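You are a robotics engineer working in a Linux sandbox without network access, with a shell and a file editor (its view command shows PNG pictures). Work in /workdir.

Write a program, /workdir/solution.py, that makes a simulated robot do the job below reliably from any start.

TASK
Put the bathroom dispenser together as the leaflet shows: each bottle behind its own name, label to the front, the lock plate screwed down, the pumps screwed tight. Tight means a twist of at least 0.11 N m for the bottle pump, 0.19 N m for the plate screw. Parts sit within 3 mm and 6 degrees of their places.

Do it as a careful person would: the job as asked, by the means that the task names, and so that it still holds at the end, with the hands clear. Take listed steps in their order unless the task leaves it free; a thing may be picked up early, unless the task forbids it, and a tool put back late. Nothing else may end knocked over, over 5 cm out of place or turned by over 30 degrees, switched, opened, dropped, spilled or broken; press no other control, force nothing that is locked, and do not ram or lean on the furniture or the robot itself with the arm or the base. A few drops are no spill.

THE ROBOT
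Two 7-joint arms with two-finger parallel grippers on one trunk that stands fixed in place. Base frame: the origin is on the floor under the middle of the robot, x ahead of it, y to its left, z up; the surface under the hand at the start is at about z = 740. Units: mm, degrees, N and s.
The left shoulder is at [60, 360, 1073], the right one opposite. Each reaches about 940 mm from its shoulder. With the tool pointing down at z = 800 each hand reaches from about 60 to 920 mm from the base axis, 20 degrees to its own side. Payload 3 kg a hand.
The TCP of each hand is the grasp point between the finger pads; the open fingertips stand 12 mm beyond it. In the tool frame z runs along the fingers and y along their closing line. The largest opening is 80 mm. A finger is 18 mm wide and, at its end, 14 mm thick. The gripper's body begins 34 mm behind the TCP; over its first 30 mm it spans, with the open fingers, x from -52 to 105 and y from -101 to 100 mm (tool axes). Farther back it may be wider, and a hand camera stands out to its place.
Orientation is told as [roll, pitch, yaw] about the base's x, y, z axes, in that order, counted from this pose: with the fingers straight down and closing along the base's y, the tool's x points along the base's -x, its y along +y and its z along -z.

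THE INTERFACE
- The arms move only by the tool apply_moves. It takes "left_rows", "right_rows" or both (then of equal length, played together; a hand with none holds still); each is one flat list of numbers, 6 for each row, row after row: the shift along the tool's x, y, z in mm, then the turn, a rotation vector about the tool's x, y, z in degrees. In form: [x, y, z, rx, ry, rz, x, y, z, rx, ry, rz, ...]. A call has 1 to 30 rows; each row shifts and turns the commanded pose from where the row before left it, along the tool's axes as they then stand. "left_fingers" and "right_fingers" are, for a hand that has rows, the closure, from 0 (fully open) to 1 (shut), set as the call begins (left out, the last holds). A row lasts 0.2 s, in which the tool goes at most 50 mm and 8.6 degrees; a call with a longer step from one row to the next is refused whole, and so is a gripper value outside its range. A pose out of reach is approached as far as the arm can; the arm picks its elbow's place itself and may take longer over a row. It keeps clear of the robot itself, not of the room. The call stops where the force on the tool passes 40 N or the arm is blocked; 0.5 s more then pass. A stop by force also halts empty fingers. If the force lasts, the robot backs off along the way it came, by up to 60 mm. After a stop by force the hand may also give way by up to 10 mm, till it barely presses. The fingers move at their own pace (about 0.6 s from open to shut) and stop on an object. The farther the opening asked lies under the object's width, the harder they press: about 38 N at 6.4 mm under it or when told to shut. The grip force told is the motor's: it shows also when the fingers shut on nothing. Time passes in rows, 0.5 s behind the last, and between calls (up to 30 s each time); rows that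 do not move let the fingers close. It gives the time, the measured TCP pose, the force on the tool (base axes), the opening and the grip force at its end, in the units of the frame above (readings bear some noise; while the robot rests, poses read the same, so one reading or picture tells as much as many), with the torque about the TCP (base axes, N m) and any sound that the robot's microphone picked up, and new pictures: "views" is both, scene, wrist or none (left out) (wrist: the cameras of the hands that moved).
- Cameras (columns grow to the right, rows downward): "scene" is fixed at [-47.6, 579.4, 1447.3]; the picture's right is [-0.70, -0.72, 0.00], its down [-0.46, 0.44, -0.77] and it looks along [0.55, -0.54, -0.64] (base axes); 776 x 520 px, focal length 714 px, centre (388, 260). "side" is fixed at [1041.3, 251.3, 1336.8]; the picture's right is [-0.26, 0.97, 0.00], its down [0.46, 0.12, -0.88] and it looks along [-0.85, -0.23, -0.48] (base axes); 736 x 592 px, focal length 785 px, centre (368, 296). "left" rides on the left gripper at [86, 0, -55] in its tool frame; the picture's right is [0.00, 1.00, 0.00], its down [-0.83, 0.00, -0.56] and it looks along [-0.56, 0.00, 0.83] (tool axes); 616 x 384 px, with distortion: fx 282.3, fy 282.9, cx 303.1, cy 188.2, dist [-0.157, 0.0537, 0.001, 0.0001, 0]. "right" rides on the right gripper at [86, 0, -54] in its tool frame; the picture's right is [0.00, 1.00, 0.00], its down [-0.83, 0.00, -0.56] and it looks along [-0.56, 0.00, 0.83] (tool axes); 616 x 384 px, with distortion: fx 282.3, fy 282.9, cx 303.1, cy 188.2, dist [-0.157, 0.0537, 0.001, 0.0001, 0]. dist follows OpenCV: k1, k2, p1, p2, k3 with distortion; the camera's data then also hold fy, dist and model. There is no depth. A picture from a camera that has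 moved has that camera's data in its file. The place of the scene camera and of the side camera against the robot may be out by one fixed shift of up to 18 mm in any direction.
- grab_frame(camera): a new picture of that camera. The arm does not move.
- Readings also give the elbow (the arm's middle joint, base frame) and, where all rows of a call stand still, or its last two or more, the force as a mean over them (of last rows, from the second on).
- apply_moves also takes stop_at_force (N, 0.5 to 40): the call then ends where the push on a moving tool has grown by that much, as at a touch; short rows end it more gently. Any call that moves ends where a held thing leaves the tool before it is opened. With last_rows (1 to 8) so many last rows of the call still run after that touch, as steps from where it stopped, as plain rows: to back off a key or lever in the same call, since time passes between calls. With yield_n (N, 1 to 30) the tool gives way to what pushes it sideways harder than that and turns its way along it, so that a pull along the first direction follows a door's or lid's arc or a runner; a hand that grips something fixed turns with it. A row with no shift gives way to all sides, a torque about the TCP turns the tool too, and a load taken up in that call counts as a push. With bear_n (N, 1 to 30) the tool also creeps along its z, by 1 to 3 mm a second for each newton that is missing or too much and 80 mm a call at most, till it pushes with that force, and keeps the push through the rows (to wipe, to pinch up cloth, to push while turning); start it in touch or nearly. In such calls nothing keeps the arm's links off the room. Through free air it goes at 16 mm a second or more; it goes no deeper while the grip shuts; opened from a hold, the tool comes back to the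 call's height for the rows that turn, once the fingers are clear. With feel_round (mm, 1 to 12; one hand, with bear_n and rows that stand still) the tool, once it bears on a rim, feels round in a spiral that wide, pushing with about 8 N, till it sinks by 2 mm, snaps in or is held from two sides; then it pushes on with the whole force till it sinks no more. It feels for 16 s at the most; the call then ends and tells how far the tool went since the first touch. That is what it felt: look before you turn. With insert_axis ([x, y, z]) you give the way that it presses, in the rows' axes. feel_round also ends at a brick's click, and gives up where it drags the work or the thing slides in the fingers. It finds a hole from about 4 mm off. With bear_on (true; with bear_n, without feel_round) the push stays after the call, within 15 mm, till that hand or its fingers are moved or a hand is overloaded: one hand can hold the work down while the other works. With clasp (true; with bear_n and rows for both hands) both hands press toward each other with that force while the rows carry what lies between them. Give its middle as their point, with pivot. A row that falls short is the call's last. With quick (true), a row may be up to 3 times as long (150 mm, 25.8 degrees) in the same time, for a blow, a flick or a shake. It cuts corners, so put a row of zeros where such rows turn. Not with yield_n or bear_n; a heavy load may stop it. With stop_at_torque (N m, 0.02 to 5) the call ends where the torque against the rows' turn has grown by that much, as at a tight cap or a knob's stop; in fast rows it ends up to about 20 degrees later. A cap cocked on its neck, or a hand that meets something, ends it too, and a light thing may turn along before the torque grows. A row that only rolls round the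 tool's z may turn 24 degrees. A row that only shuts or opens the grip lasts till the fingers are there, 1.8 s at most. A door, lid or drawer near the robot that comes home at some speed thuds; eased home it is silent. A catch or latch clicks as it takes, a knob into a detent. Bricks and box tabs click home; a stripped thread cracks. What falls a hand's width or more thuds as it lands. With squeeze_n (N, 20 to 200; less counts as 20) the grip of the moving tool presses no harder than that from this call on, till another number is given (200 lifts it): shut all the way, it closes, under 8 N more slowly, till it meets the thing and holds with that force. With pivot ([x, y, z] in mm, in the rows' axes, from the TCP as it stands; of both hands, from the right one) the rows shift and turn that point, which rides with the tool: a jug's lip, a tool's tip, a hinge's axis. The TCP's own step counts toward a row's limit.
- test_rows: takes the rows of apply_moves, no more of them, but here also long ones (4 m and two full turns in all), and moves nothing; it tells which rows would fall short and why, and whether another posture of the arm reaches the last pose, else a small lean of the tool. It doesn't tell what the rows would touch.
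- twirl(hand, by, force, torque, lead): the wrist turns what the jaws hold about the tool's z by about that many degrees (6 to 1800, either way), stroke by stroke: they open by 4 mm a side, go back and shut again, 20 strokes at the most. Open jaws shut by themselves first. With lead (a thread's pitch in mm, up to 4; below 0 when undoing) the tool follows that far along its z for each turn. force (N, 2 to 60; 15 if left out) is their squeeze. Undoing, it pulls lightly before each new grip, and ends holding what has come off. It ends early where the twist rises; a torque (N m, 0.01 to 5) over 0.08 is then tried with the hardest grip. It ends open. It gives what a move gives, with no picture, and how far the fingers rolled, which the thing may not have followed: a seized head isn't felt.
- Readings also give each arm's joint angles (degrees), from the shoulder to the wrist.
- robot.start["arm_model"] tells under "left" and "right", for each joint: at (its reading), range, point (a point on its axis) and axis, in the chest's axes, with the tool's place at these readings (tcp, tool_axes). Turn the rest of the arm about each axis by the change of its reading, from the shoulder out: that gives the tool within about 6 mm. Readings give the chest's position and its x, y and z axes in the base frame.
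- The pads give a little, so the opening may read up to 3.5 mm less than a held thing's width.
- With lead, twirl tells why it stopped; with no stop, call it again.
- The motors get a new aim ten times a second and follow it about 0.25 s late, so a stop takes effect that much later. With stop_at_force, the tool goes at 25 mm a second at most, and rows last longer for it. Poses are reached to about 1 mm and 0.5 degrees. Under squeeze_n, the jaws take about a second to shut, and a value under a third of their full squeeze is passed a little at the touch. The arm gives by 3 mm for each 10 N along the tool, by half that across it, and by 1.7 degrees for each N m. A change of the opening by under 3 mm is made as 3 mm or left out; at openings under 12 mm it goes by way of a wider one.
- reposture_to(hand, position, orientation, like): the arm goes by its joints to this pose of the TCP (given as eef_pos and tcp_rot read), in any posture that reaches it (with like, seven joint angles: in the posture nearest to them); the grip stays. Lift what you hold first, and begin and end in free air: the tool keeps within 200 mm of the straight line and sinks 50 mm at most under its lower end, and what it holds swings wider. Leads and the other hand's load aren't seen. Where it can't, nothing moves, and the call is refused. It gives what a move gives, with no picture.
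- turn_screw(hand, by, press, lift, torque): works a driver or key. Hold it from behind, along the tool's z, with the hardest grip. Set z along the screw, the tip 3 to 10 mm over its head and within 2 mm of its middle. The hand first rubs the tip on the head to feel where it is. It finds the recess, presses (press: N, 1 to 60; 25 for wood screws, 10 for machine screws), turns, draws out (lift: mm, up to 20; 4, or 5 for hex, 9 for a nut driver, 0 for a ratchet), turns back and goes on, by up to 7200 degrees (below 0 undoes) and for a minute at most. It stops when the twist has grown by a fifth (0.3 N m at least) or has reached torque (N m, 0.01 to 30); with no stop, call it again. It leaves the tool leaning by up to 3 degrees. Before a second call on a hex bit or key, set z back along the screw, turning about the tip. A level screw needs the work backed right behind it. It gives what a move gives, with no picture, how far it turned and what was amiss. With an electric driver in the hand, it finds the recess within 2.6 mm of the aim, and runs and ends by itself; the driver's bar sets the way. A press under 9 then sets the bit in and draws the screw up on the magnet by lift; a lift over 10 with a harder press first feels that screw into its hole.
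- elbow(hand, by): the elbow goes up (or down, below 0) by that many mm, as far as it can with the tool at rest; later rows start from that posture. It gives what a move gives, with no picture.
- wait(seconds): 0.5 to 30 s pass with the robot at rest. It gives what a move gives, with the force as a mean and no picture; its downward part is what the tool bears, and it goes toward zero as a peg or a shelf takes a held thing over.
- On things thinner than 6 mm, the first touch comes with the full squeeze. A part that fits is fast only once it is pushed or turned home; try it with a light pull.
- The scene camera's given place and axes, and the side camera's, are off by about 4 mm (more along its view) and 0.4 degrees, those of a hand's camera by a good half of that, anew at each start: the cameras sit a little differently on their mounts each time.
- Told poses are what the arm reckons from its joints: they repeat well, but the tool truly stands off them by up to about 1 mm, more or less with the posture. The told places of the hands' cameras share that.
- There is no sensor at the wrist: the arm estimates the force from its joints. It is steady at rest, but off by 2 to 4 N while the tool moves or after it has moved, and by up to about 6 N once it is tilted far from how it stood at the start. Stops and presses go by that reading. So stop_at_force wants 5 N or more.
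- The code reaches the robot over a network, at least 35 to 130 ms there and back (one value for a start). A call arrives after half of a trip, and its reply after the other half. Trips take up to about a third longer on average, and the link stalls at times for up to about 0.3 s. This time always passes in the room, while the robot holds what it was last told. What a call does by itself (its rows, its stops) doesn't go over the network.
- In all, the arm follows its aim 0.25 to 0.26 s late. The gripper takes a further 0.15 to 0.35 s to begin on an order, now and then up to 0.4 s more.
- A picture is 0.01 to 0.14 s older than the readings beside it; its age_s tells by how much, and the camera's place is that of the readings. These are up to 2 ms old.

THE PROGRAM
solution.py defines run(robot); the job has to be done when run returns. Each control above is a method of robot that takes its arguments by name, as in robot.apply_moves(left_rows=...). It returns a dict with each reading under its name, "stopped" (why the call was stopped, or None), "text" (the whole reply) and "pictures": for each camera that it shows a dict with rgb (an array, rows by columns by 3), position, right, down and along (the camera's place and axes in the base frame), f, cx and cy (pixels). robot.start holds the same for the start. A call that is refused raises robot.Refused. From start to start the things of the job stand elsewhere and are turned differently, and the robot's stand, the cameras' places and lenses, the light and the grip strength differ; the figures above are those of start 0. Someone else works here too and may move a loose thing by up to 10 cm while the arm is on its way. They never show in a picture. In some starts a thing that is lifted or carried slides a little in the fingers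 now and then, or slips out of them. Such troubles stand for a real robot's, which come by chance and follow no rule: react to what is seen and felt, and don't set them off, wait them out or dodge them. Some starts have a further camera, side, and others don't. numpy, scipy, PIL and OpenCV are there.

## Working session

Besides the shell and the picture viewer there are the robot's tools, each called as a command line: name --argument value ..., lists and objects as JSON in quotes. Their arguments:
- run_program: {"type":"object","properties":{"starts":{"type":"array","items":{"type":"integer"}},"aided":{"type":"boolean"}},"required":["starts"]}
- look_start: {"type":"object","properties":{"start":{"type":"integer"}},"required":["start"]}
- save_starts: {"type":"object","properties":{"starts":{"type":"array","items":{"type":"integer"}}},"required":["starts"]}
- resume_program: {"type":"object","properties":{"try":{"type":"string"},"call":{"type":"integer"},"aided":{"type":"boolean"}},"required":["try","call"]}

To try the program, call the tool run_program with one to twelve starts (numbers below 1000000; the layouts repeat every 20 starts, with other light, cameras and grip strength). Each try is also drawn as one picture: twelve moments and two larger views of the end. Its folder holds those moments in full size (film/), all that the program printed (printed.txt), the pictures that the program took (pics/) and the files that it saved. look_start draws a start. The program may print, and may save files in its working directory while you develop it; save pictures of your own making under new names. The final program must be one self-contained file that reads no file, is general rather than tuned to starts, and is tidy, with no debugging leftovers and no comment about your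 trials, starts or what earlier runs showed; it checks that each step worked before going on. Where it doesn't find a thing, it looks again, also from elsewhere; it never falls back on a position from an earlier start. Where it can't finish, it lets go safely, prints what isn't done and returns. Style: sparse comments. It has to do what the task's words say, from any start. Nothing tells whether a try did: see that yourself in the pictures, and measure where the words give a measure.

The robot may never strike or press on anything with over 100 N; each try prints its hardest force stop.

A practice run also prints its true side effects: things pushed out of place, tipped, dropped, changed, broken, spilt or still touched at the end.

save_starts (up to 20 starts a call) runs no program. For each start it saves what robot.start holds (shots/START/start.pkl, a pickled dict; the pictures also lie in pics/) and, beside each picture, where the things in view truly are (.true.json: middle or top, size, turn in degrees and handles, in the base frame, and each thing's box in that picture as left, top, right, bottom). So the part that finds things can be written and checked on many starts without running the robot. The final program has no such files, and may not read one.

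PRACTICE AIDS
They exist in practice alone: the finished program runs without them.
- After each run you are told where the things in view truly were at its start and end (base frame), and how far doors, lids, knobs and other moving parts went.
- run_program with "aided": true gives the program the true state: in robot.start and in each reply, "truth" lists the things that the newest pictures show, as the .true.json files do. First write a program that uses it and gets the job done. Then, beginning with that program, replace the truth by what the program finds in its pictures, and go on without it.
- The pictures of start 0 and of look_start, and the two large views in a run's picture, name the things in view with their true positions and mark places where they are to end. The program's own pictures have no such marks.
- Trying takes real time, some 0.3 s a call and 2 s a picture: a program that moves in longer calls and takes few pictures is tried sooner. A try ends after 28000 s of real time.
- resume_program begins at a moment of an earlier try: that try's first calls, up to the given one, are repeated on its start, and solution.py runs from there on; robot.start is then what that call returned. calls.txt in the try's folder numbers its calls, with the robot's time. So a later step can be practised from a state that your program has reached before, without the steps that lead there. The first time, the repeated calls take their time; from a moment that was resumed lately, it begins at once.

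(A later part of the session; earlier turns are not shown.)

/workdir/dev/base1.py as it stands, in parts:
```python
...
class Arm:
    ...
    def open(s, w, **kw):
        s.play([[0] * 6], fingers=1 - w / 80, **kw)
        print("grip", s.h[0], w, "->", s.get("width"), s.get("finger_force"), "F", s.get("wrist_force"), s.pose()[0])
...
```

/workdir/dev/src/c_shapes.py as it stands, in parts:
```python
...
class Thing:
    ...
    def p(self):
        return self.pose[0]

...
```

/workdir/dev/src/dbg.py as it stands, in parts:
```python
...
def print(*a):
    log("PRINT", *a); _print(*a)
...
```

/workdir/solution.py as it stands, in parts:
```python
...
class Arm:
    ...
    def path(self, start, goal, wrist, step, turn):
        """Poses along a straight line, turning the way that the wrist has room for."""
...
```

run_program --starts '[156,157,158,159,160,161,162,163,164,165,166,167]'

```text
start 156: the program ran to its end; ended at 1506 s after 937 calls; force stops 0; side effects: none; picture: runs/081_start156/film.png
truly, at the start (base frame, mm): shampoo dispenser bottle middle [403.0, 250.0, 817.0], turned -90.0 degrees; shower gel dispenser bottle middle [559.0, 247.0, 817.0], turned 52.0 degrees; lotion dispenser bottle middle [468.0, 155.0, 817.0], turned -90.0 degrees; lock plate middle [458.0, -50.0, 764.0], turned -90.0 degrees; bottle pump middle [401.0, -255.0, 823.0], turned -90.0 degrees; bottle pump middle [441.0, -345.0, 823.0], turned -90.0 degrees; bottle pump middle [531.0, -275.0, 823.0], turned -90.0 degrees; plate screw middle [378.0, 95.0, 762.0], turned -90.0 degrees; plate screw middle [378.0, 35.0, 762.0], turned -90.0 degrees; dispenser leaflet middle [736.0, -50.0, 873.0], turned -91.0 degrees; dispenser holder middle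 [563.0, -50.0, 811.0], turned -90.0 degrees; dispenser job board middle [478.0, -50.0, 800.0], turned -90.0 degrees
truly, at the end (base frame, mm): shampoo dispenser bottle middle [561.0, 20.0, 829.0], turned -91.0 degrees; shower gel dispenser bottle middle [562.0, -50.0, 829.0], turned -91.0 degrees; lotion dispenser bottle middle [562.0, -120.0, 829.0], turned -91.0 degrees; lock plate middle [561.0, -49.0, 875.0], turned -90.0 degrees; bottle pump middle [555.0, -50.0, 860.0], turned -90.0 degrees; bottle pump middle [555.0, 20.0, 860.0], turned -90.0 degrees; bottle pump middle [555.0, -120.0, 860.0], turned -90.0 degrees; plate screw middle [561.0, 72.0, 873.0], turned 152.0 degrees; plate screw middle [562.0, -172.0, 873.0], turned 107.0 degrees; dispenser leaflet middle [736.0, -50.0, 873.0], turned -91.0 degrees; dispenser holder middle [562.0, -50.0, 811.0], turned -90.0 degrees; dispenser job board middle [478.0, -50.0, 800.0], turned -90.0 degrees; cross screwdriver middle [377.0, -109.0, 765.0], turned -90.0 degrees

start 157: the program ran to its end; ended at 2101 s after 1345 calls; force stops 1, the hardest at 40 N; side effects: none; picture: runs/081_start157/film.png
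truly, at the start (base frame, mm): shampoo dispenser bottle middle [503.0, 300.0, 817.0], turned -90.0 degrees; shower gel dispenser bottle middle [661.0, 290.0, 817.0], turned 111.0 degrees; lotion dispenser bottle middle [568.0, 205.0, 817.0], turned -90.0 degrees; lock plate middle [558.0, 0.0, 764.0], turned -90.0 degrees; bottle pump middle [501.0, -205.0, 823.0], turned -90.0 degrees; bottle pump middle [541.0, -295.0, 823.0], turned -90.0 degrees; bottle pump middle [631.0, -225.0, 823.0], turned -90.0 degrees; plate screw middle [491.0, 178.0, 754.0], turned -86.0 degrees; plate screw middle [478.0, 85.0, 762.0], turned -90.0 degrees; cross screwdriver middle [478.0, -60.0, 765.0], turned -90.0 degrees; dispenser job board middle [578.0, 0.0, 800.0], turned -90.0 degrees; dispenser holder middle [663.0, 0.0, 811.0], turned -90.0 degrees; dispenser leaflet middle [838.0, -4.0, 873.0], turned -91.0 degrees
truly, at the end (base frame, mm): shampoo dispenser bottle middle [663.0, 70.0, 829.0], turned -91.0 degrees; shower gel dispenser bottle middle [662.0, 0.0, 829.0], turned -91.0 degrees; lotion dispenser bottle middle [662.0, -70.0, 829.0], turned -91.0 degrees; lock plate middle [663.0, 0.0, 875.0], turned -90.0 degrees; bottle pump middle [656.0, 0.0, 860.0], turned -92.0 degrees; bottle pump middle [656.0, 70.0, 860.0], turned -89.0 degrees; bottle pump middle [655.0, -70.0, 860.0], turned -89.0 degrees; plate screw middle [663.0, 122.0, 873.0], turned -48.0 degrees; plate screw middle [662.0, -122.0, 873.0], turned -48.0 degrees; dispenser leaflet middle [838.0, -4.0, 873.0], turned -91.0 degrees; dispenser holder middle [662.0, 0.0, 811.0], turned -90.0 degrees; dispenser job board middle [578.0, 0.0, 800.0], turned -90.0 degrees; cross screwdriver middle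 [478.0, -61.0, 765.0], turned -90.0 degrees
Could not put in the right screw: the right arm was stopped: stopped in row 9 (right hand): the held thing left the tool; the commanded pose is now the measured one.
Could not put in the right screw: the left arm was stopped: stopped in row 22 (left hand): the held thing left the tool; the commanded pose is now the measured one.
Could not put in the right screw: the left arm was stopped: out of reach.
Could not take stock: the left arm was stopped: out of reach.
Could not take stock: the left arm was stopped: out of reach.
Could not take stock: the left arm was stopped: out of reach.
Could not take stock: the left arm was stopped: out of reach.
Could not take stock: the left arm was stopped: out of reach.
Could not take stock: the left arm was stopped: out of reach.
Could not take stock: the left arm was stopped: out of reach.
Could not put in the right screw: the left arm was stopped: out of reach.
Could not put in the right screw: the left arm was stopped: out of reach.
Could not put in the right screw: the left arm was stopped: out of reach.
Could not take stock: the left arm was stopped: out of reach.
Could not put a pump on the lotion bottle: the right arm was stopped: stopped in row 5 (right hand): the held thing left the tool; the commanded pose is now the measured one.

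start 158: the program ran to its end; ended at 1723 s after 988 calls; force stops 0; side effects: none; picture: runs/081_start158/film.png
truly, at the start (base frame, mm): shampoo dispenser bottle middle [453.0, 150.0, 817.0], turned -90.0 degrees; shower gel dispenser bottle middle [598.0, 140.0, 817.0], turned -90.0 degrees; lotion dispenser bottle middle [518.0, 55.0, 817.0], turned -90.0 degrees; lock plate middle [508.0, -150.0, 764.0], turned -90.0 degrees; bottle pump middle [451.0, -355.0, 823.0], turned -90.0 degrees; bottle pump middle [502.0, -394.0, 764.0], turned 108.0 degrees; bottle pump middle [581.0, -375.0, 823.0], turned -90.0 degrees; plate screw middle [428.0, -5.0, 762.0], turned -90.0 degrees; plate screw middle [428.0, -65.0, 762.0], turned -90.0 degrees; cross screwdriver middle [428.0, -210.0, 765.0], turned -90.0 degrees; dispenser job board middle [528.0, -150.0, 800.0], turned -90.0 degrees; dispenser holder middle [613.0, -150.0, 811.0], turned -90.0 degrees; dispenser leaflet middle [785.0, -150.0, 873.0], turned -90.0 degrees
truly, at the end (base frame, mm): shampoo dispenser bottle middle [612.0, -80.0, 829.0], turned -91.0 degrees; shower gel dispenser bottle middle [612.0, -150.0, 829.0], turned -91.0 degrees; lotion dispenser bottle middle [612.0, -220.0, 829.0], turned -91.0 degrees; lock plate middle [613.0, -150.0, 875.0], turned -90.0 degrees; bottle pump middle [605.0, -150.0, 860.0], turned -92.0 degrees; bottle pump middle [606.0, -80.0, 860.0], turned -89.0 degrees; bottle pump middle [605.0, -220.0, 860.0], turned -90.0 degrees; plate screw middle [612.0, -28.0, 873.0], turned 98.0 degrees; plate screw middle [612.0, -272.0, 873.0], turned 97.0 degrees; dispenser leaflet middle [785.0, -150.0, 873.0], turned -90.0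 degrees; dispenser holder middle [612.0, -150.0, 811.0], turned -90.0 degrees; dispenser job board middle [528.0, -150.0, 800.0], turned -90.0 degrees; cross screwdriver middle [428.0, -209.0, 765.0], turned -90.0 degrees

start 159: the program ran to its end; ended at 2287 s after 1394 calls; force stops 0; side effects: none; picture: runs/081_start159/film.png
truly, at the start (base frame, mm): shampoo dispenser bottle middle [453.0, 150.0, 817.0], turned -90.0 degrees; shower gel dispenser bottle middle [598.0, 140.0, 817.0], turned -90.0 degrees; lotion dispenser bottle middle [529.0, 67.0, 817.0], turned -135.0 degrees; lock plate middle [508.0, -150.0, 764.0], turned -90.0 degrees; bottle pump middle [451.0, -355.0, 823.0], turned -90.0 degrees; bottle pump middle [500.0, -403.0, 764.0], turned 84.0 degrees; bottle pump middle [581.0, -375.0, 823.0], turned -90.0 degrees; plate screw middle [428.0, -5.0, 762.0], turned -90.0 degrees; plate screw middle [428.0, -65.0, 762.0], turned -90.0 degrees; dispenser job board middle [528.0, -150.0, 800.0], turned -90.0 degrees; dispenser holder middle [613.0, -150.0, 811.0], turned -90.0 degrees; cross screwdriver middle [428.0, -210.0, 765.0], turned -90.0 degrees; dispenser leaflet middle [793.0, -160.0, 873.0], turned -90.0 degrees
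truly, at the end (base frame, mm): shampoo dispenser bottle middle [611.0, -81.0, 829.0], turned -92.0 degrees; shower gel dispenser bottle middle [610.0, -151.0, 829.0], turned -92.0 degrees; lotion dispenser bottle middle [609.0, -221.0, 829.0], turned -92.0 degrees; lock plate middle [610.0, -151.0, 875.0], turned -91.0 degrees; bottle pump middle [603.0, -151.0, 860.0], turned -91.0 degrees; bottle pump middle [604.0, -81.0, 860.0], turned -90.0 degrees; bottle pump middle [603.0, -220.0, 860.0], turned -94.0 degrees; plate screw middle [611.0, -29.0, 873.0], turned 101.0 degrees; plate screw middle [609.0, -273.0, 873.0], turned 93.0 degrees; dispenser leaflet middle [793.0, -160.0, 873.0], turned -90.0 degrees; dispenser holder middle [610.0, -151.0, 811.0], turned -91.0 degrees; dispenser job board middle [528.0, -150.0, 800.0], turned -90.0 degrees; cross screwdriver middle [427.0, -210.0, 765.0], turned -90.0 degrees
Could not seat the lotion bottle: the right arm was stopped: stopped in row 8 (right hand): the held thing left the tool; the commanded pose is now the measured one.
Could not put a pump on the shampoo bottle: the pump does not come to rest in its place.
Could not tighten the pump on the shampoo bottle: it got tight at the wrong angle.

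start 160: the program ran to its end; ended at 2564 s after 1373 calls; force stops 1, the hardest at 40 N; side effects: none; picture: runs/081_start160/film.png
truly, at the start (base frame, mm): shampoo dispenser bottle middle [353.0, 350.0, 817.0], turned -90.0 degrees; shower gel dispenser bottle middle [498.0, 340.0, 817.0], turned -90.0 degrees; lotion dispenser bottle middle [431.0, 248.0, 817.0], turned 115.0 degrees; lock plate middle [408.0, 50.0, 764.0], turned -90.0 degrees; bottle pump middle [351.0, -155.0, 823.0], turned -90.0 degrees; bottle pump middle [391.0, -190.0, 764.0], turned 63.0 degrees; bottle pump middle [501.0, -144.0, 765.0], turned -65.0 degrees; plate screw middle [328.0, 195.0, 762.0], turned -90.0 degrees; plate screw middle [328.0, 135.0, 762.0], turned -90.0 degrees; dispenser leaflet middle [690.0, 59.0, 873.0], turned -90.0 degrees; dispenser holder middle [513.0, 50.0, 811.0], turned -90.0 degrees; dispenser job board middle [428.0, 50.0, 800.0], turned -90.0 degrees
truly, at the end (base frame, mm): shampoo dispenser bottle middle [514.0, 119.0, 829.0], turned -91.0 degrees; shower gel dispenser bottle middle [514.0, 49.0, 829.0], turned -91.0 degrees; lotion dispenser bottle middle [514.0, -21.0, 829.0], turned -90.0 degrees; lock plate middle [513.0, 49.0, 875.0], turned -90.0 degrees; bottle pump middle [507.0, -21.0, 860.0], turned -90.0 degrees; bottle pump middle [507.0, 119.0, 860.0], turned -89.0 degrees; bottle pump middle [507.0, 49.0, 860.0], turned -91.0 degrees; plate screw middle [514.0, 171.0, 873.0], turned 90.0 degrees; plate screw middle [514.0, -73.0, 873.0], turned 102.0 degrees; dispenser leaflet middle [690.0, 59.0, 873.0], turned -90.0 degrees; dispenser holder middle [514.0, 49.0, 811.0], turned -90.0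 degrees; dispenser job board middle [426.0, 51.0, 800.0], turned -90.0 degrees; cross screwdriver middle [327.0, -9.0, 763.0], turned -85.0 degrees
Could not tighten the right screw: the right arm was stopped: stopped in row 19 (right hand): the held thing left the tool; the commanded pose is now the measured one.
Could not tighten the right screw: no hand can get at the screwdriver.
Could not tighten the right screw: the left arm was stopped: out of reach.
Could not tighten the right screw: the screwdriver's bit does not reach the plate where it should.
Could not put a pump on the shower gel bottle: the left arm was stopped: stopped in row 28 (left hand): the held thing left the tool; the commanded pose is now the measured one.
Could not put a pump on the shampoo bottle: the pump does not come to rest in its place.

start 161: the program ran to its end; ended at 1496 s after 901 calls; force stops 0; side effects: none; picture: runs/081_start161/film.png
truly, at the start (base frame, mm): shampoo dispenser bottle middle [353.0, 200.0, 817.0], turned -90.0 degrees; shower gel dispenser bottle middle [498.0, 190.0, 817.0], turned -90.0 degrees; lotion dispenser bottle middle [431.0, 123.0, 817.0], turned 102.0 degrees; lock plate middle [408.0, -100.0, 764.0], turned -90.0 degrees; bottle pump middle [351.0, -305.0, 823.0], turned -90.0 degrees; bottle pump middle [391.0, -395.0, 823.0], turned -90.0 degrees; bottle pump middle [481.0, -325.0, 823.0], turned -90.0 degrees; plate screw middle [328.0, 45.0, 762.0], turned -90.0 degrees; plate screw middle [328.0, -15.0, 762.0], turned -90.0 degrees; dispenser holder middle [513.0, -100.0, 811.0], turned -90.0 degrees; dispenser job board middle [428.0, -100.0, 800.0], turned -90.0 degrees; cross screwdriver middle [328.0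, -160.0, 765.0], turned -90.0 degrees; dispenser leaflet middle [685.0, -100.0, 873.0], turned -90.0 degrees
truly, at the end (base frame, mm): shampoo dispenser bottle middle [513.0, -30.0, 829.0], turned -91.0 degrees; shower gel dispenser bottle middle [513.0, -100.0, 829.0], turned -91.0 degrees; lotion dispenser bottle middle [514.0, -170.0, 829.0], turned -91.0 degrees; lock plate middle [513.0, -101.0, 875.0], turned -90.0 degrees; bottle pump middle [507.0, -101.0, 860.0], turned -89.0 degrees; bottle pump middle [506.0, -30.0, 860.0], turned -90.0 degrees; bottle pump middle [507.0, -170.0, 860.0], turned -91.0 degrees; plate screw middle [513.0, 22.0, 873.0], turned 101.0 degrees; plate screw middle [514.0, -222.0, 873.0], turned 118.0 degrees; dispenser leaflet middle [685.0, -100.0, 873.0], turned -90.0 degrees; dispenser holder middle [513.0, -100.0, 811.0], turned -90.0 degrees; dispenser job board middle [428.0, -100.0, 800.0], turned -90.0 degrees; cross screwdriver middle [327.0, -160.0, 765.0], turned -90.0 degrees

start 162: the program ran to its end; ended at 1531 s after 915 calls; force stops 0; side effects: none; picture: runs/081_start162/film.png
truly, at the start (base frame, mm): shampoo dispenser bottle middle [303.0, 200.0, 817.0], turned -90.0 degrees; shower gel dispenser bottle middle [434.0, 210.0, 817.0], turned 135.0 degrees; lotion dispenser bottle middle [355.0, 97.0, 817.0], turned -70.0 degrees; lock plate middle [358.0, -100.0, 764.0], turned -90.0 degrees; bottle pump middle [301.0, -305.0, 823.0], turned -90.0 degrees; bottle pump middle [341.0, -395.0, 823.0], turned -90.0 degrees; bottle pump middle [431.0, -325.0, 823.0], turned -90.0 degrees; plate screw middle [278.0, 45.0, 762.0], turned -90.0 degrees; plate screw middle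 [278.0, -15.0, 762.0], turned -90.0 degrees; dispenser holder middle [463.0, -100.0, 811.0], turned -90.0 degrees; dispenser job board middle [378.0, -100.0, 800.0], turned -90.0 degrees; dispenser leaflet middle [635.0, -100.0, 873.0], turned -90.0 degrees; cross screwdriver middle [278.0, -160.0, 765.0], turned -90.0 degrees
truly, at the end (base frame, mm): shampoo dispenser bottle middle [464.0, -30.0, 829.0], turned -92.0 degrees; shower gel dispenser bottle middle [463.0, -100.0, 829.0], turned -92.0 degrees; lotion dispenser bottle middle [462.0, -170.0, 829.0], turned -92.0 degrees; lock plate middle [464.0, -100.0, 875.0], turned -91.0 degrees; bottle pump middle [456.0, -100.0, 860.0], turned -91.0 degrees; bottle pump middle [457.0, -30.0, 860.0], turned -92.0 degrees; bottle pump middle [456.0, -170.0, 860.0], turned -91.0 degrees; plate screw middle [465.0, 22.0, 873.0], turned 106.0 degrees; plate screw middle [462.0, -222.0, 873.0], turned 93.0 degrees; dispenser leaflet middle [635.0, -100.0, 873.0], turned -90.0 degrees; dispenser holder middle [463.0, -100.0, 811.0], turned -91.0 degrees; dispenser job board middle [378.0, -100.0, 800.0], turned -90.0 degrees; cross screwdriver middle [277.0, -160.0, 765.0], turned -90.0 degrees

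start 163: the program ran to its end; ended at 1538 s after 895 calls; force stops 0; side effects: none; picture: runs/081_start163/film.png
truly, at the start (base frame, mm): shampoo dispenser bottle middle [294.0, 212.0, 817.0], turned -7.0 degrees; shower gel dispenser bottle middle [454.0, 183.0, 817.0], turned -35.0 degrees; lotion dispenser bottle middle [368.0, 155.0, 817.0], turned -90.0 degrees; lock plate middle [358.0, -50.0, 764.0], turned -90.0 degrees; bottle pump middle [301.0, -255.0, 823.0], turned -90.0 degrees; bottle pump middle [341.0, -345.0, 823.0], turned -90.0 degrees; bottle pump middle [431.0, -275.0, 823.0], turned -90.0 degrees; plate screw middle [278.0, 95.0, 762.0], turned -90.0 degrees; plate screw middle [278.0, 35.0, 762.0], turned -90.0 degrees; dispenser leaflet middle [640.0, -47.0, 873.0], turned -90.0 degrees; dispenser holder middle [463.0, -50.0, 811.0], turned -90.0 degrees
truly, at the end (base frame, mm): shampoo dispenser bottle middle [464.0, 19.0, 829.0], turned -92.0 degrees; shower gel dispenser bottle middle [463.0, -51.0, 829.0], turned -92.0 degrees; lotion dispenser bottle middle [463.0, -121.0, 829.0], turned -92.0 degrees; lock plate middle [464.0, -51.0, 875.0], turned -91.0 degrees; bottle pump middle [457.0, -50.0, 860.0], turned -91.0 degrees; bottle pump middle [457.0, 20.0, 860.0], turned -94.0 degrees; bottle pump middle [456.0, -120.0, 860.0], turned -91.0 degrees; plate screw middle [464.0, 71.0, 873.0], turned 115.0 degrees; plate screw middle [463.0, -173.0, 873.0], turned 109.0 degrees; dispenser leaflet middle [640.0, -47.0, 873.0], turned -90.0 degrees; dispenser holder middle [463.0, -51.0, 811.0], turned -90.0 degrees; dispenser job board middle [378.0, -50.0, 800.0], turned -90.0 degrees; cross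 screwdriver middle [276.0, -109.0, 765.0], turned -89.0 degrees

start 164: the program ran to its end; ended at 2535 s after 1469 calls; force stops 0; side effects: none; picture: runs/081_start164/film.png
truly, at the start (base frame, mm): shampoo dispenser bottle middle [303.0, 300.0, 817.0], turned -90.0 degrees; shower gel dispenser bottle middle [455.0, 308.0, 817.0], turned -112.0 degrees; lotion dispenser bottle middle [356.0, 224.0, 817.0], turned 163.0 degrees; lock plate middle [358.0, 0.0, 764.0], turned -90.0 degrees; bottle pump middle [301.0, -205.0, 823.0], turned -90.0 degrees; bottle pump middle [345.0, -266.0, 764.0], turned -79.0 degrees; bottle pump middle [431.0, -225.0, 823.0], turned -90.0 degrees; plate screw middle [263.0, 207.0, 753.0], turned 87.0 degrees; plate screw middle [278.0, 85.0, 762.0], turned -90.0 degrees; dispenser leaflet middle [640.0, -24.0, 873.0], turned -91.0 degrees; dispenser holder middle [463.0, 0.0, 811.0], turned -90.0 degrees; dispenser job board middle [378.0, 0.0, 800.0], turned -90.0 degrees; cross screwdriver middle [278.0, -60.0, 765.0], turned -90.0 degrees
truly, at the end (base frame, mm): shampoo dispenser bottle middle [463.0, 70.0, 829.0], turned -92.0 degrees; shower gel dispenser bottle middle [462.0, 0.0, 829.0], turned -91.0 degrees; lotion dispenser bottle middle [462.0, -70.0, 829.0], turned -91.0 degrees; lock plate middle [462.0, -1.0, 875.0], turned -91.0 degrees; bottle pump middle [455.0, 0.0, 860.0], turned -91.0 degrees; bottle pump middle [456.0, 70.0, 860.0], turned -91.0 degrees; bottle pump middle [455.0, -70.0, 860.0], turned -92.0 degrees; plate screw middle [463.0, 122.0, 873.0], turned -58.0 degrees; plate screw middle [461.0, -122.0, 873.0], turned 111.0 degrees; dispenser leaflet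 middle [640.0, -24.0, 873.0], turned -91.0 degrees; dispenser holder middle [462.0, 0.0, 811.0], turned -90.0 degrees; dispenser job board middle [378.0, 0.0, 800.0], turned -90.0 degrees; cross screwdriver middle [279.0, -60.0, 765.0], turned -87.0 degrees
Could not seat the shampoo bottle: the right arm was stopped: stopped in row 7 (right hand): the held thing left the tool; the commanded pose is now the measured one.
Could not lay the lock plate: the right arm was stopped: stopped in row 14 (right hand): the held thing left the tool; the commanded pose is now the measured one.
Could not put in the left screw: the screw is not where it was.
Could not put a pump on the shampoo bottle: the right arm was stopped: stopped in row 5 (right hand): the held thing left the tool; the commanded pose is now the measured one.
Could not tighten the pump on the shampoo bottle: it got tight at the wrong angle.

start 165: the program ran to its end; ended at 1630 s after 1007 calls; force stops 0; side effects: none; picture: runs/081_start165/film.png
truly, at the start (base frame, mm): shampoo dispenser bottle middle [386.0, 278.0, 817.0], turned -65.0 degrees; shower gel dispenser bottle middle [548.0, 290.0, 817.0], turned -90.0 degrees; lotion dispenser bottle middle [468.0, 205.0, 817.0], turned -90.0 degrees; lock plate middle [458.0, 0.0, 764.0], turned -90.0 degrees; bottle pump middle [401.0, -205.0, 823.0], turned -90.0 degrees; bottle pump middle [441.0, -295.0, 823.0], turned -90.0 degrees; bottle pump middle [531.0, -225.0, 823.0], turned -90.0 degrees; plate screw middle [378.0, 145.0, 762.0], turned -90.0 degrees; plate screw middle [378.0, 85.0, 762.0], turned -90.0 degrees; dispenser leaflet middle [738.0, 17.0, 873.0], turned -91.0 degrees; dispenser holder middle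 [563.0, 0.0, 811.0], turned -90.0 degrees
truly, at the end (base frame, mm): shampoo dispenser bottle middle [563.0, 70.0, 829.0], turned -91.0 degrees; shower gel dispenser bottle middle [563.0, 0.0, 829.0], turned -91.0 degrees; lotion dispenser bottle middle [563.0, -70.0, 829.0], turned -91.0 degrees; lock plate middle [564.0, -1.0, 875.0], turned -91.0 degrees; bottle pump middle [556.0, 0.0, 860.0], turned -91.0 degrees; bottle pump middle [557.0, 70.0, 860.0], turned -92.0 degrees; bottle pump middle [556.0, -70.0, 860.0], turned -91.0 degrees; plate screw middle [564.0, 122.0, 873.0], turned -166.0 degrees; plate screw middle [562.0, -122.0, 873.0], turned 108.0 degrees; dispenser leaflet middle [738.0, 17.0, 873.0], turned -91.0 degrees; dispenser holder middle [563.0, 0.0, 811.0], turned -90.0 degrees; dispenser job board middle [478.0, 0.0, 800.0], turned -90.0 degrees; cross screwdriver middle [376.0, -60.0, 765.0], turned -90.0 degrees
Could not seat the shampoo bottle: the left arm was stopped: stopped in row 8 (left hand): the held thing left the tool; the commanded pose is now the measured one.
Could not put in the left screw: the right arm was stopped: stopped in row 17 (right hand): the held thing left the tool; the commanded pose is now the measured one.

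start 166: the program ran to its end; ended at 1546 s after 924 calls; force stops 1, the hardest at 40 N; side effects: none; picture: runs/081_start166/film.png
truly, at the start (base frame, mm): shampoo dispenser bottle middle [403.0, 350.0, 817.0], turned -90.0 degrees; shower gel dispenser bottle middle [548.0, 340.0, 817.0], turned -90.0 degrees; lotion dispenser bottle middle [468.0, 255.0, 817.0], turned -90.0 degrees; lock plate middle [458.0, 50.0, 764.0], turned -90.0 degrees; bottle pump middle [401.0, -155.0, 823.0], turned -90.0 degrees; bottle pump middle [441.0, -245.0, 823.0], turned -90.0 degrees; bottle pump middle [531.0, -175.0, 823.0], turned -90.0 degrees; plate screw middle [378.0, 195.0, 762.0], turned -90.0 degrees; plate screw middle [378.0, 135.0, 762.0], turned -90.0 degrees; cross screwdriver middle [378.0, -10.0, 765.0], turned -90.0 degrees; dispenser job board middle [478.0, 50.0, 800.0], turned -90.0 degrees; dispenser holder middle [563.0, 50.0, 811.0], turned -90.0 degrees; dispenser leaflet middle [732.0, 8.0, 873.0], turned -90.0 degrees
truly, at the end (base frame, mm): shampoo dispenser bottle middle [564.0, 120.0, 829.0], turned -92.0 degrees; shower gel dispenser bottle middle [563.0, 50.0, 829.0], turned -92.0 degrees; lotion dispenser bottle middle [562.0, -20.0, 829.0], turned -92.0 degrees; lock plate middle [563.0, 50.0, 875.0], turned -91.0 degrees; bottle pump middle [556.0, 51.0, 860.0], turned -91.0 degrees; bottle pump middle [557.0, 121.0, 860.0], turned -91.0 degrees; bottle pump middle [556.0, -19.0, 860.0], turned -92.0 degrees; plate screw middle [564.0, 172.0, 873.0], turned 99.0 degrees; plate screw middle [562.0, -72.0, 873.0], turned 102.0 degrees; dispenser leaflet middle [732.0, 8.0, 873.0], turned -90.0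 degrees; dispenser holder middle [563.0, 50.0, 811.0], turned -91.0 degrees; dispenser job board middle [478.0, 50.0, 800.0], turned -90.0 degrees; cross screwdriver middle [377.0, -12.0, 765.0], turned -89.0 degrees

start 167: the program ran to its end; ended at 1962 s after 759 calls; force stops 1, the hardest at 40 N; side effects: none; picture: runs/081_start167/film.png
truly, at the start (base frame, mm): shampoo dispenser bottle middle [353.0, 200.0, 817.0], turned -90.0 degrees; shower gel dispenser bottle middle [498.0, 190.0, 817.0], turned -90.0 degrees; lotion dispenser bottle middle [418.0, 105.0, 817.0], turned -90.0 degrees; lock plate middle [408.0, -100.0, 764.0], turned -90.0 degrees; bottle pump middle [351.0, -305.0, 823.0], turned -90.0 degrees; bottle pump middle [404.0, -345.0, 764.0], turned 59.0 degrees; bottle pump middle [481.0, -325.0, 823.0], turned -90.0 degrees; plate screw middle [328.0, 45.0, 762.0], turned -90.0 degrees; plate screw middle [328.0, -15.0, 762.0], turned -90.0 degrees; dispenser leaflet middle [684.0, -82.0, 873.0], turned -91.0 degrees; cross screwdriver middle [328.0, -160.0, 765.0], turned -90.0 degrees; dispenser holder middle [513.0, -100.0, 811.0], turned -90.0 degrees; dispenser job board middle [428.0, -100.0, 800.0], turned -90.0 degrees
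truly, at the end (base frame, mm): shampoo dispenser bottle middle [513.0, -170.0, 829.0], turned -90.0 degrees; shower gel dispenser bottle middle [513.0, -100.0, 829.0], turned -91.0 degrees; lotion dispenser bottle middle [513.0, -31.0, 829.0], turned -90.0 degrees; lock plate middle [418.0, 105.0, 752.0], turned 178.0 degrees; bottle pump middle [351.0, -305.0, 823.0], turned -90.0 degrees; bottle pump middle [404.0, -345.0, 764.0], turned 59.0 degrees; bottle pump middle [481.0, -325.0, 823.0], turned -90.0 degrees; plate screw middle [328.0, 45.0, 762.0], turned -90.0 degrees; plate screw middle [328.0, -15.0, 762.0], turned -90.0 degrees
Could not seat the shower gel bottle: the shower gel bottle does not come to rest in its place.
Could not seat the shower gel bottle: the shower gel bottle does not come to rest in its place.
Could not seat the shower gel bottle: the shower gel bottle does not come to rest in its place.
Could not seat the shower gel bottle: the shower gel bottle is not where it was.
Could not seat the shower gel bottle: the shower gel bottle was not gripped well.
Could not seat the shower gel bottle: the shower gel bottle was not found.
Could not seat the shower gel bottle: the shower gel bottle was not found.
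Could not lay the lock plate: the lock plate is not where it was.
Could not lay the lock plate: the lock plate is not where it was.
Could not lay the lock plate: no hand can get at the lock plate.
Could not lay the lock plate: no hand can get at the lock plate.
Could not lay the lock plate: no hand can get at the lock plate.
Could not lay the lock plate: no hand can get at the lock plate.
Could not lay the lock plate: no hand can get at the lock plate.
Could not lay the lock plate: no hand can get at the lock plate.
Could not lay the lock plate: no hand can get at the lock plate.
Could not lay the lock plate: no hand can get at the lock plate.
Could not lay the lock plate: no hand can get at the lock plate.
Not done: lay the lock plate; put in the right screw; turn in the right screw; put in the left screw; turn in the left screw; put in the right screw; turn in the right screw; tighten the right screw; tighten the left screw; put a pump on the shampoo bottle; tighten the pump on the shampoo bottle; put a pump on the shower gel bottle; tighten the pump on the shower gel bottle; put a pump on the lotion bottle; tighten the pump on the lotion bottle; look the dispenser over.
```

```bash
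cd /workdir; for s in 156 157 158 159 160 161 162 163 164 165 166; do echo "== $s"; tail -n 4 runs/081_start$s/printed.txt | cut -c1-200; done; head -c 6000 runs/081_start167/calls.txt | cut -c1-220
```

```text
== 156
== 157
Could not put in the right screw: the left arm was stopped: out of reach.
Could not put in the right screw: the left arm was stopped: out of reach.
Could not take stock: the left arm was stopped: out of reach.
Could not put a pump on the lotion bottle: the right arm was stopped: stopped in row 5 (right hand): the held thing left the tool; the commanded pose is now the measured one.
== 158
== 159
Could not seat the lotion bottle: the right arm was stopped: stopped in row 8 (right hand): the held thing left the tool; the commanded pose is now the measured one.
Could not put a pump on the shampoo bottle: the pump does not come to rest in its place.
Could not tighten the pump on the shampoo bottle: it got tight at the wrong angle.
== 160
Could not tighten the right screw: the left arm was stopped: out of reach.
Could not tighten the right screw: the screwdriver's bit does not reach the plate where it should.
Could not put a pump on the shower gel bottle: the left arm was stopped: stopped in row 28 (left hand): the held thing left the tool; the commanded pose is now the measured one.
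Could not put a pump on the shampoo bottle: the pump does not come to rest in its place.
== 161
== 162
== 163
== 164
Could not lay the lock plate: the right arm was stopped: stopped in row 14 (right hand): the held thing left the tool; the commanded pose is now the measured one.
Could not put in the left screw: the screw is not where it was.
Could not put a pump on the shampoo bottle: the right arm was stopped: stopped in row 5 (right hand): the held thing left the tool; the commanded pose is now the measured one.
Could not tighten the pump on the shampoo bottle: it got tight at the wrong angle.
== 165
Could not seat the shampoo bottle: the left arm was stopped: stopped in row 8 (left hand): the held thing left the tool; the commanded pose is now the measured one.
Could not put in the left screw: the right arm was stopped: stopped in row 17 (right hand): the held thing left the tool; the commanded pose is now the measured one.
== 166
1 2.8 s apply_moves
2 6.3 s apply_moves
3 9.9 s apply_moves
4 11.5 s apply_moves
5 13.5 s apply_moves
6 14.2 s apply_moves
7 15.9 s apply_moves
8 16.7 s apply_moves
9 21.6 s apply_moves
10 22.4 s apply_moves
11 26.3 s apply_moves
12 27.1 s apply_moves
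13 30.9 s apply_moves
14 31.6 s apply_moves
15 33.9 s apply_moves
16 34.7 s apply_moves
17 40.5 s apply_moves
18 44.9 s apply_moves
19 46.4 s apply_moves
20 48.5 s apply_moves
21 49.2 s apply_moves
22 54.3 s apply_moves
23 55.1 s apply_moves
24 59.5 s apply_moves
25 60.3 s apply_moves
26 63.4 s apply_moves
27 64.2 s apply_moves
28 66.5 s apply_moves
29 67.2 s apply_moves
30 72.3 s apply_moves
31 73.1 s apply_moves
32 78.3 s apply_moves
33 79.1 s apply_moves
34 82.0 s apply_moves
35 82.8 s apply_moves
36 95.6 s apply_moves
37 98.8 s apply_moves
38 99.6 s apply_moves
39 101.2 s apply_moves
40 102.0 s apply_moves
41 105.4 s apply_moves
42 110.4 s reposture_to
43 113.1 s apply_moves
44 113.9 s apply_moves
45 115.3 s apply_moves
46 116.0 s apply_moves
47 117.7 s apply_moves
48 118.5 s apply_moves
49 121.6 s apply_moves
50 122.4 s apply_moves
51 124.8 s apply_moves
52 125.5 s apply_moves
53 140.3 s apply_moves
54 141.1 s apply_moves
55 145.5 s apply_moves
56 146.2 s apply_moves
57 147.2 s apply_moves
58 148.0 s apply_moves
59 150.3 s apply_moves
60 151.1 s apply_moves
61 154.8 s apply_moves
62 155.5 s apply_moves
63 162.4 s apply_moves
64 166.9 s apply_moves
65 168.2 s apply_moves
66 169.0 s apply_moves
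67 169.8 s apply_moves
68 170.6 s apply_moves
69 171.4 s apply_moves
70 174.4 s apply_moves
71 176.1 s apply_moves
72 177.1 s apply_moves
73 181.3 s apply_moves
74 182.1 s apply_moves
75 183.1 s apply_moves
76 183.9 s apply_moves
77 184.7 s apply_moves
78 185.4 s apply_moves
79 186.2 s apply_moves
80 187.1 s apply_moves
81 187.8 s apply_moves
82 190.4 s apply_moves
83 192.3 s apply_moves
84 193.2 s apply_moves
85 194.4 s apply_moves
86 195.2 s apply_moves
87 198.9 s apply_moves
88 199.6 s apply_moves
89 201.2 s apply_moves
90 202.0 s apply_moves
91 205.4 s apply_moves
92 206.6 s apply_moves
93 210.2 s apply_moves
94 211.7 s apply_moves
95 213.2 s apply_moves
96 214.0 s apply_moves
97 216.4 s apply_moves
98 217.2 s apply_moves
99 219.4 s apply_moves
100 220.2 s apply_moves
101 223.9 s apply_moves
102 224.7 s apply_moves
103 229.4 s apply_moves
104 230.7 s apply_moves
105 231.5 s apply_moves
106 232.3 s apply_moves
107 233.1 s apply_moves
108 233.9 s apply_moves
109 234.7 s apply_moves
110 237.6 s apply_moves
111 239.3 s apply_moves
112 240.3 s apply_moves
113 243.5 s apply_moves
114 244.3 s apply_moves
115 245.8 s apply_moves
116 246.5 s apply_moves
117 247.3 s apply_moves
118 248.1 s apply_moves
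119 248.9 s apply_moves
120 250.0 s apply_moves
121 250.8 s apply_moves
122 251.6 s apply_moves
123 254.1 s apply_moves
124 256.0 s apply_moves
125 257.1 s apply_moves
126 258.3 s apply_moves
127 259.3 s apply_moves
128 261.5 s apply_moves
129 262.3 s apply_moves
130 265.6 s apply_moves
131 266.9 s apply_moves
132 270.5 s apply_moves
133 272.1 s apply_moves
134 277.4 s apply_moves
135 281.9 s apply_moves
136 283.9 s apply_moves
137 284.6 s apply_moves
138 286.1 s apply_moves
139 286.9 s apply_moves
140 288.2 s apply_moves
141 289.8 s apply_moves
142 291.5 s apply_moves
143 292.5 s apply_moves
144 295.7 s apply_moves
145 297.5 s apply_moves
146 300.0 s apply_moves
147 301.2 s apply_moves
148 302.4 s apply_moves
149 303.7 s apply_moves
150 305.2 s apply_moves
151 305.9 s apply_moves
152 309.6 s apply_moves
153 310.4 s apply_moves
154 312.8 s apply_moves
155 313.6 s apply_moves
156 333.6 s apply_moves
157 334.4 s apply_moves
158 341.7 s apply_moves
159 342.9 s apply_moves
160 346.1 s apply_moves
161 346.9 s apply_moves
162 350.7 s apply_moves
163 353.7 s apply_moves
164 354.5 s apply_moves
165 357.4 s apply_moves
166 358.2 s apply_moves
167 360.5 s apply_moves
168 361.3 s apply_moves
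169 366.4 s apply_moves
170 367.1 s apply_moves
171 371.8 s apply_moves
172 373.1 s apply_moves
173 373.8 s apply_moves
174 374.8 s apply_moves
175 375.6 s apply_moves
176 376.4 s apply_moves
177 379.4 s apply_moves
178 381.1 s apply_moves
179 382.1 s apply_moves
180 385.9 s apply_moves
181 386.6 s apply_moves
182 388.5 s apply_moves
183 389.2 s apply_moves
184 391.1 s apply_moves
185 391.9 s apply_moves
186 393.5 s apply_moves
187 410.7 s apply_moves
188 411.8 s apply_moves
189 412.9 s apply_moves
190 413.7 s apply_moves
191 414.9 s apply_moves
192 415.6 s apply_moves
193 416.8 s apply_moves
194 417.6 s apply_moves
195 420.3 s apply_moves
196 421.1 s apply_moves
197 423.0 s apply_moves
198 426.3 s apply_moves
199 427.1 s apply_moves
200 429.1 s apply_moves
201 429.9 s apply_moves
202 433.6 s apply_moves
203 436.4 s apply_moves
204 437.2 s apply_moves
205 439.2 s apply_moves
206 440.0 s apply_moves
207 440.8 s apply_moves
208 441.5 s apply_moves
209 442.3 s apply_moves
210 443.2 s apply_moves
211 443.9 s apply_moves
212 444.7 s apply_moves
213 445.5 s apply_moves
214 447.2 s apply_moves
215 464.4 s apply_moves
216 465.5 s apply_moves
217 466.6 s apply_moves
218 467.4 s apply_moves
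219 468.6 s apply_moves
220 469.4 s apply_moves
221 470.5 s apply_moves
222 471.3 s apply_moves
223 474.1 s apply_moves
224 474.9 s apply_moves
225 476.8 s apply_moves
226 479.9 s apply_moves
227 480.7 s apply_moves
228 482.9 s apply_moves
229 483.7 s apply_moves
230 487.6 s apply_moves
231 490.2 s apply_moves
232 491.0 s apply_moves
233 493.0 s apply_moves
234 493.9 s apply_moves
235 494.7 s apply_moves
236 495.4 s apply_moves
237 496.3 s apply_moves
238 497.1 s apply_moves
239 497.9 s apply_moves
240 499.5 s apply_moves
241 516.7 s apply_moves
242 517.7 s apply_moves
243 518.9 s apply_moves
244 519.7 s apply_moves
245 520.9 s apply_moves
246 521.6 s apply_moves
247 522.8 s apply_moves
248 523.5 s apply_moves
249 526.3 s apply_moves
250 527.1 s apply_moves
251 529.1 s apply_moves
252 532.5 s apply_moves
253 533.2 s apply_moves
254 537.2 s apply_moves
255 541.2 s apply_moves
256 543.2 s apply_moves
257 
```

View /workdir/runs/081_start167/film.png

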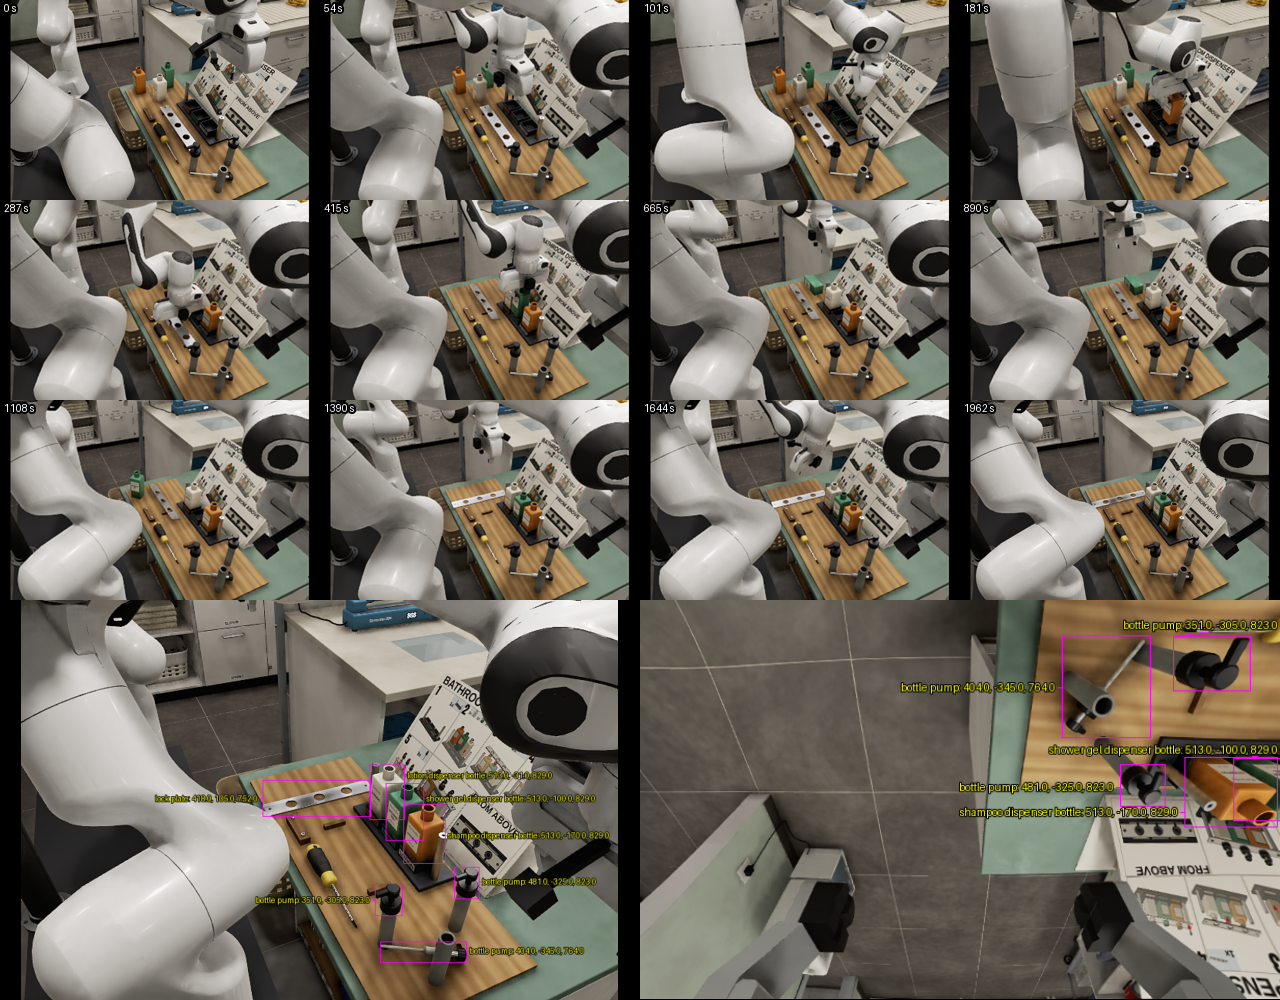

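```bash
cd /workdir; python - <<'E'
from PIL import Image, ImageDraw
ss=list(range(156,167))
W,H=480,300
m=Image.new('RGB',(W*4,H*3))
for i,s in enumerate(ss):
    im=Image.open(f'runs/081_start{s}/film.png').convert('RGB')
    w,h=im.size
    c=im.crop((0,int(h*.6),w//2,h)).resize((W,H),Image.LANCZOS)
    ImageDraw.Draw(c).text((4,4),str(s),fill=(255,0,0))
    m.paste(c,((i%4)*W,(i//4)*H))
m.save('dev/ends_081.png')
import glob,os
fs=sorted(glob.glob('runs/081_start167/film/*'))
print([os.path.basename(f) for f in fs])
E
grep -v "apply_moves$" runs/081_start167/calls.txt | grep -vi "grab_frame\|reposture" | cut -c1-200 | head -30; grep -n "TWIST" solution.py
```

```text
['00_0s.png', '01_54s.png', '02_101s.png', '03_181s.png', '04_287s.png', '05_415s.png', '06_665s.png', '07_890s.png', '08_1108s.png', '09_1390s.png', '10_1644s.png', '11_1962s.png']
274 578.5 s elbow
301 683.8 s elbow
497 1161.5 s elbow
571 1336.0 s elbow
702 1782.1 s elbow
2302:SCREW_TWIST, PUMP_TWIST = 0.3, 0.16
2699:                if np.mean(twists[-2:]) > SCREW_TWIST:
2798:            if twist is not None and self.follow_nozzle(pump) > 7 and twist > PUMP_TWIST:
```

View /workdir/dev/ends_081.png

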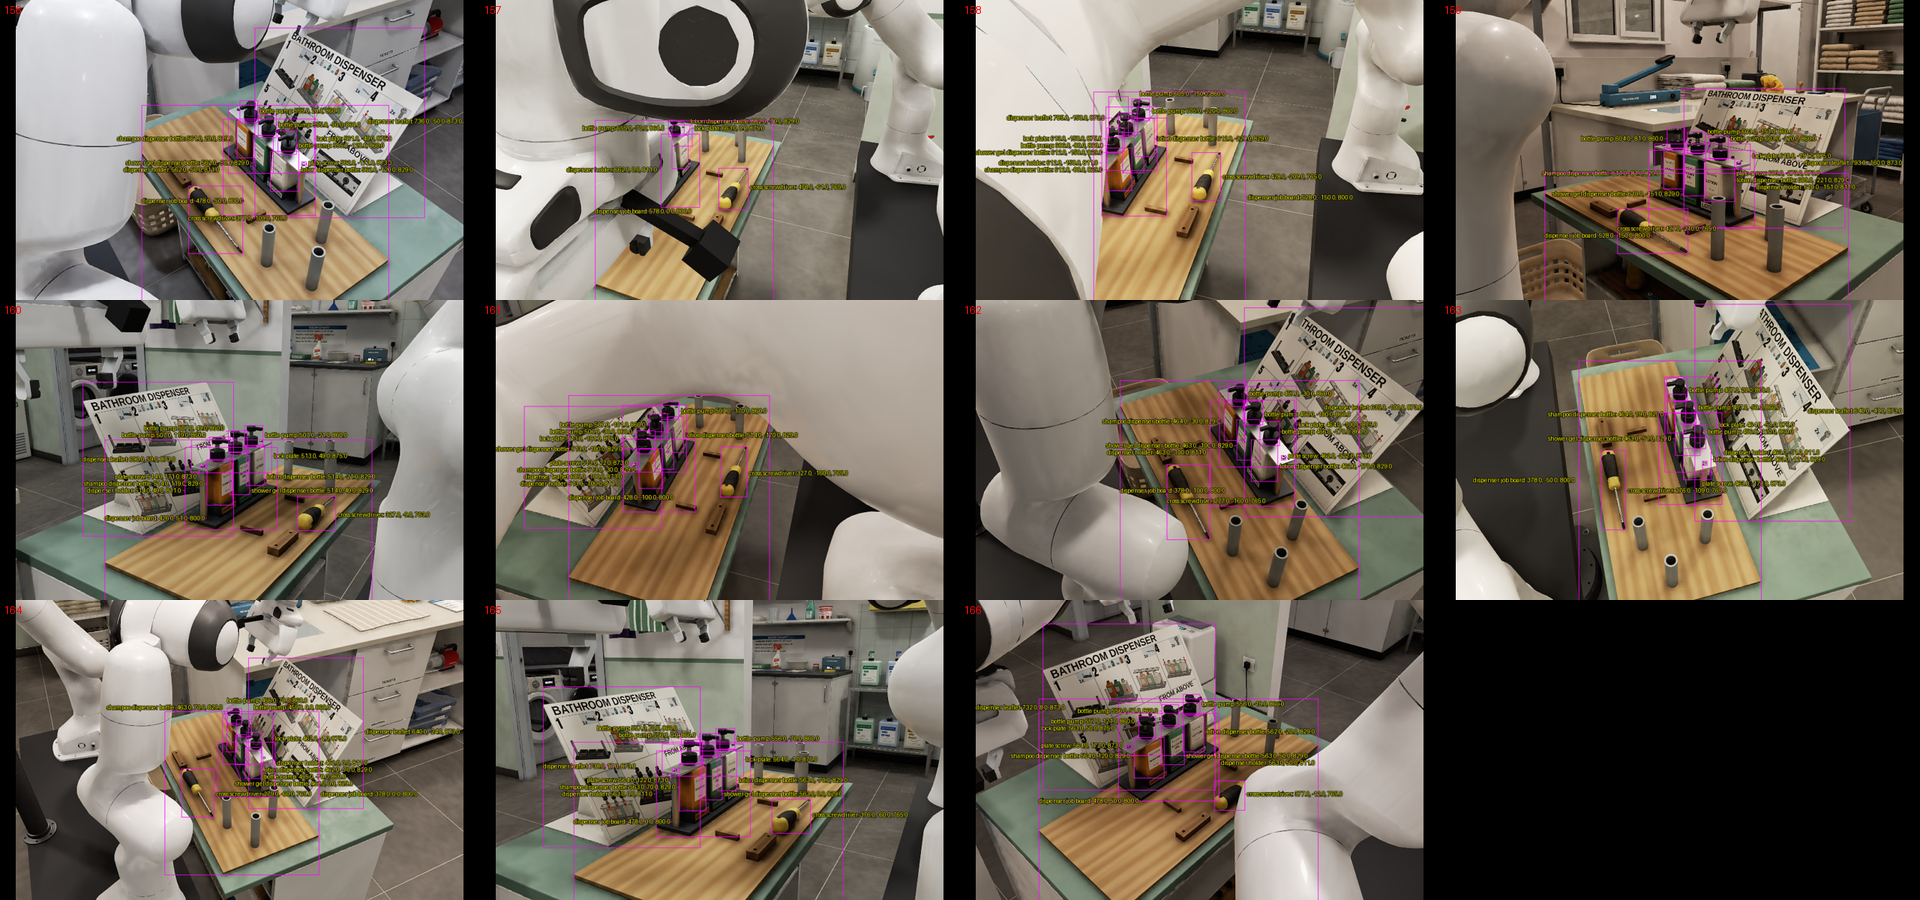

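```bash
cd /workdir; python - <<'E'
from PIL import Image
import glob
fs=['runs/081_start167/film/%s.png'%n for n in ('03_181s','04_287s','05_415s','06_665s','08_1108s','09_1390s')]
ims=[Image.open(f).convert('RGB') for f in fs]
w,h=ims[0].size
print(w,h)
box=(int(w*.3),int(h*.2),int(w*.95),int(h*.9))
cw,ch=640,int(640*(box[3]-box[1])/(box[2]-box[0]))
m=Image.new('RGB',(cw*3,ch*2))
for i,im in enumerate(ims): m.paste(im.crop(box).resize((cw,ch),Image.LANCZOS),((i%3)*cw,(i//3)*ch))
m.save('dev/f167.png')
ps=sorted(glob.glob('runs/081_start167/pics/*.png')+glob.glob('runs/081_start167/pics/*.jpg'))
print(len(ps)); print([p.split('/')[-1] for p in ps[:40]])
E
```

```text
640 400
201
['000_left.png', '000_right.png', '000_scene.png', '000_side.png', '005_right.png', '008_right.png', '010_right.png', '013_right.png', '016_right.png', '019_right.png', '021_right.png', '025_left.png', '028_left.png', '031_left.png', '034_left.png', '036_left.png', '039_left.png', '042_left.png', '045_left.png', '047_left.png', '051_right.png', '054_right.png', '059_left.png', '061_left.png', '064_left.png', '066_left.png', '069_left.png', '072_left.png', '074_left.png', '076_left.png', '079_left.png', '081_left.png', '086_right.png', '088_right.png', '096_right.png', '101_right.png', '111_right.png', '113_right.png', '118_left.png', '120_left.png']
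```

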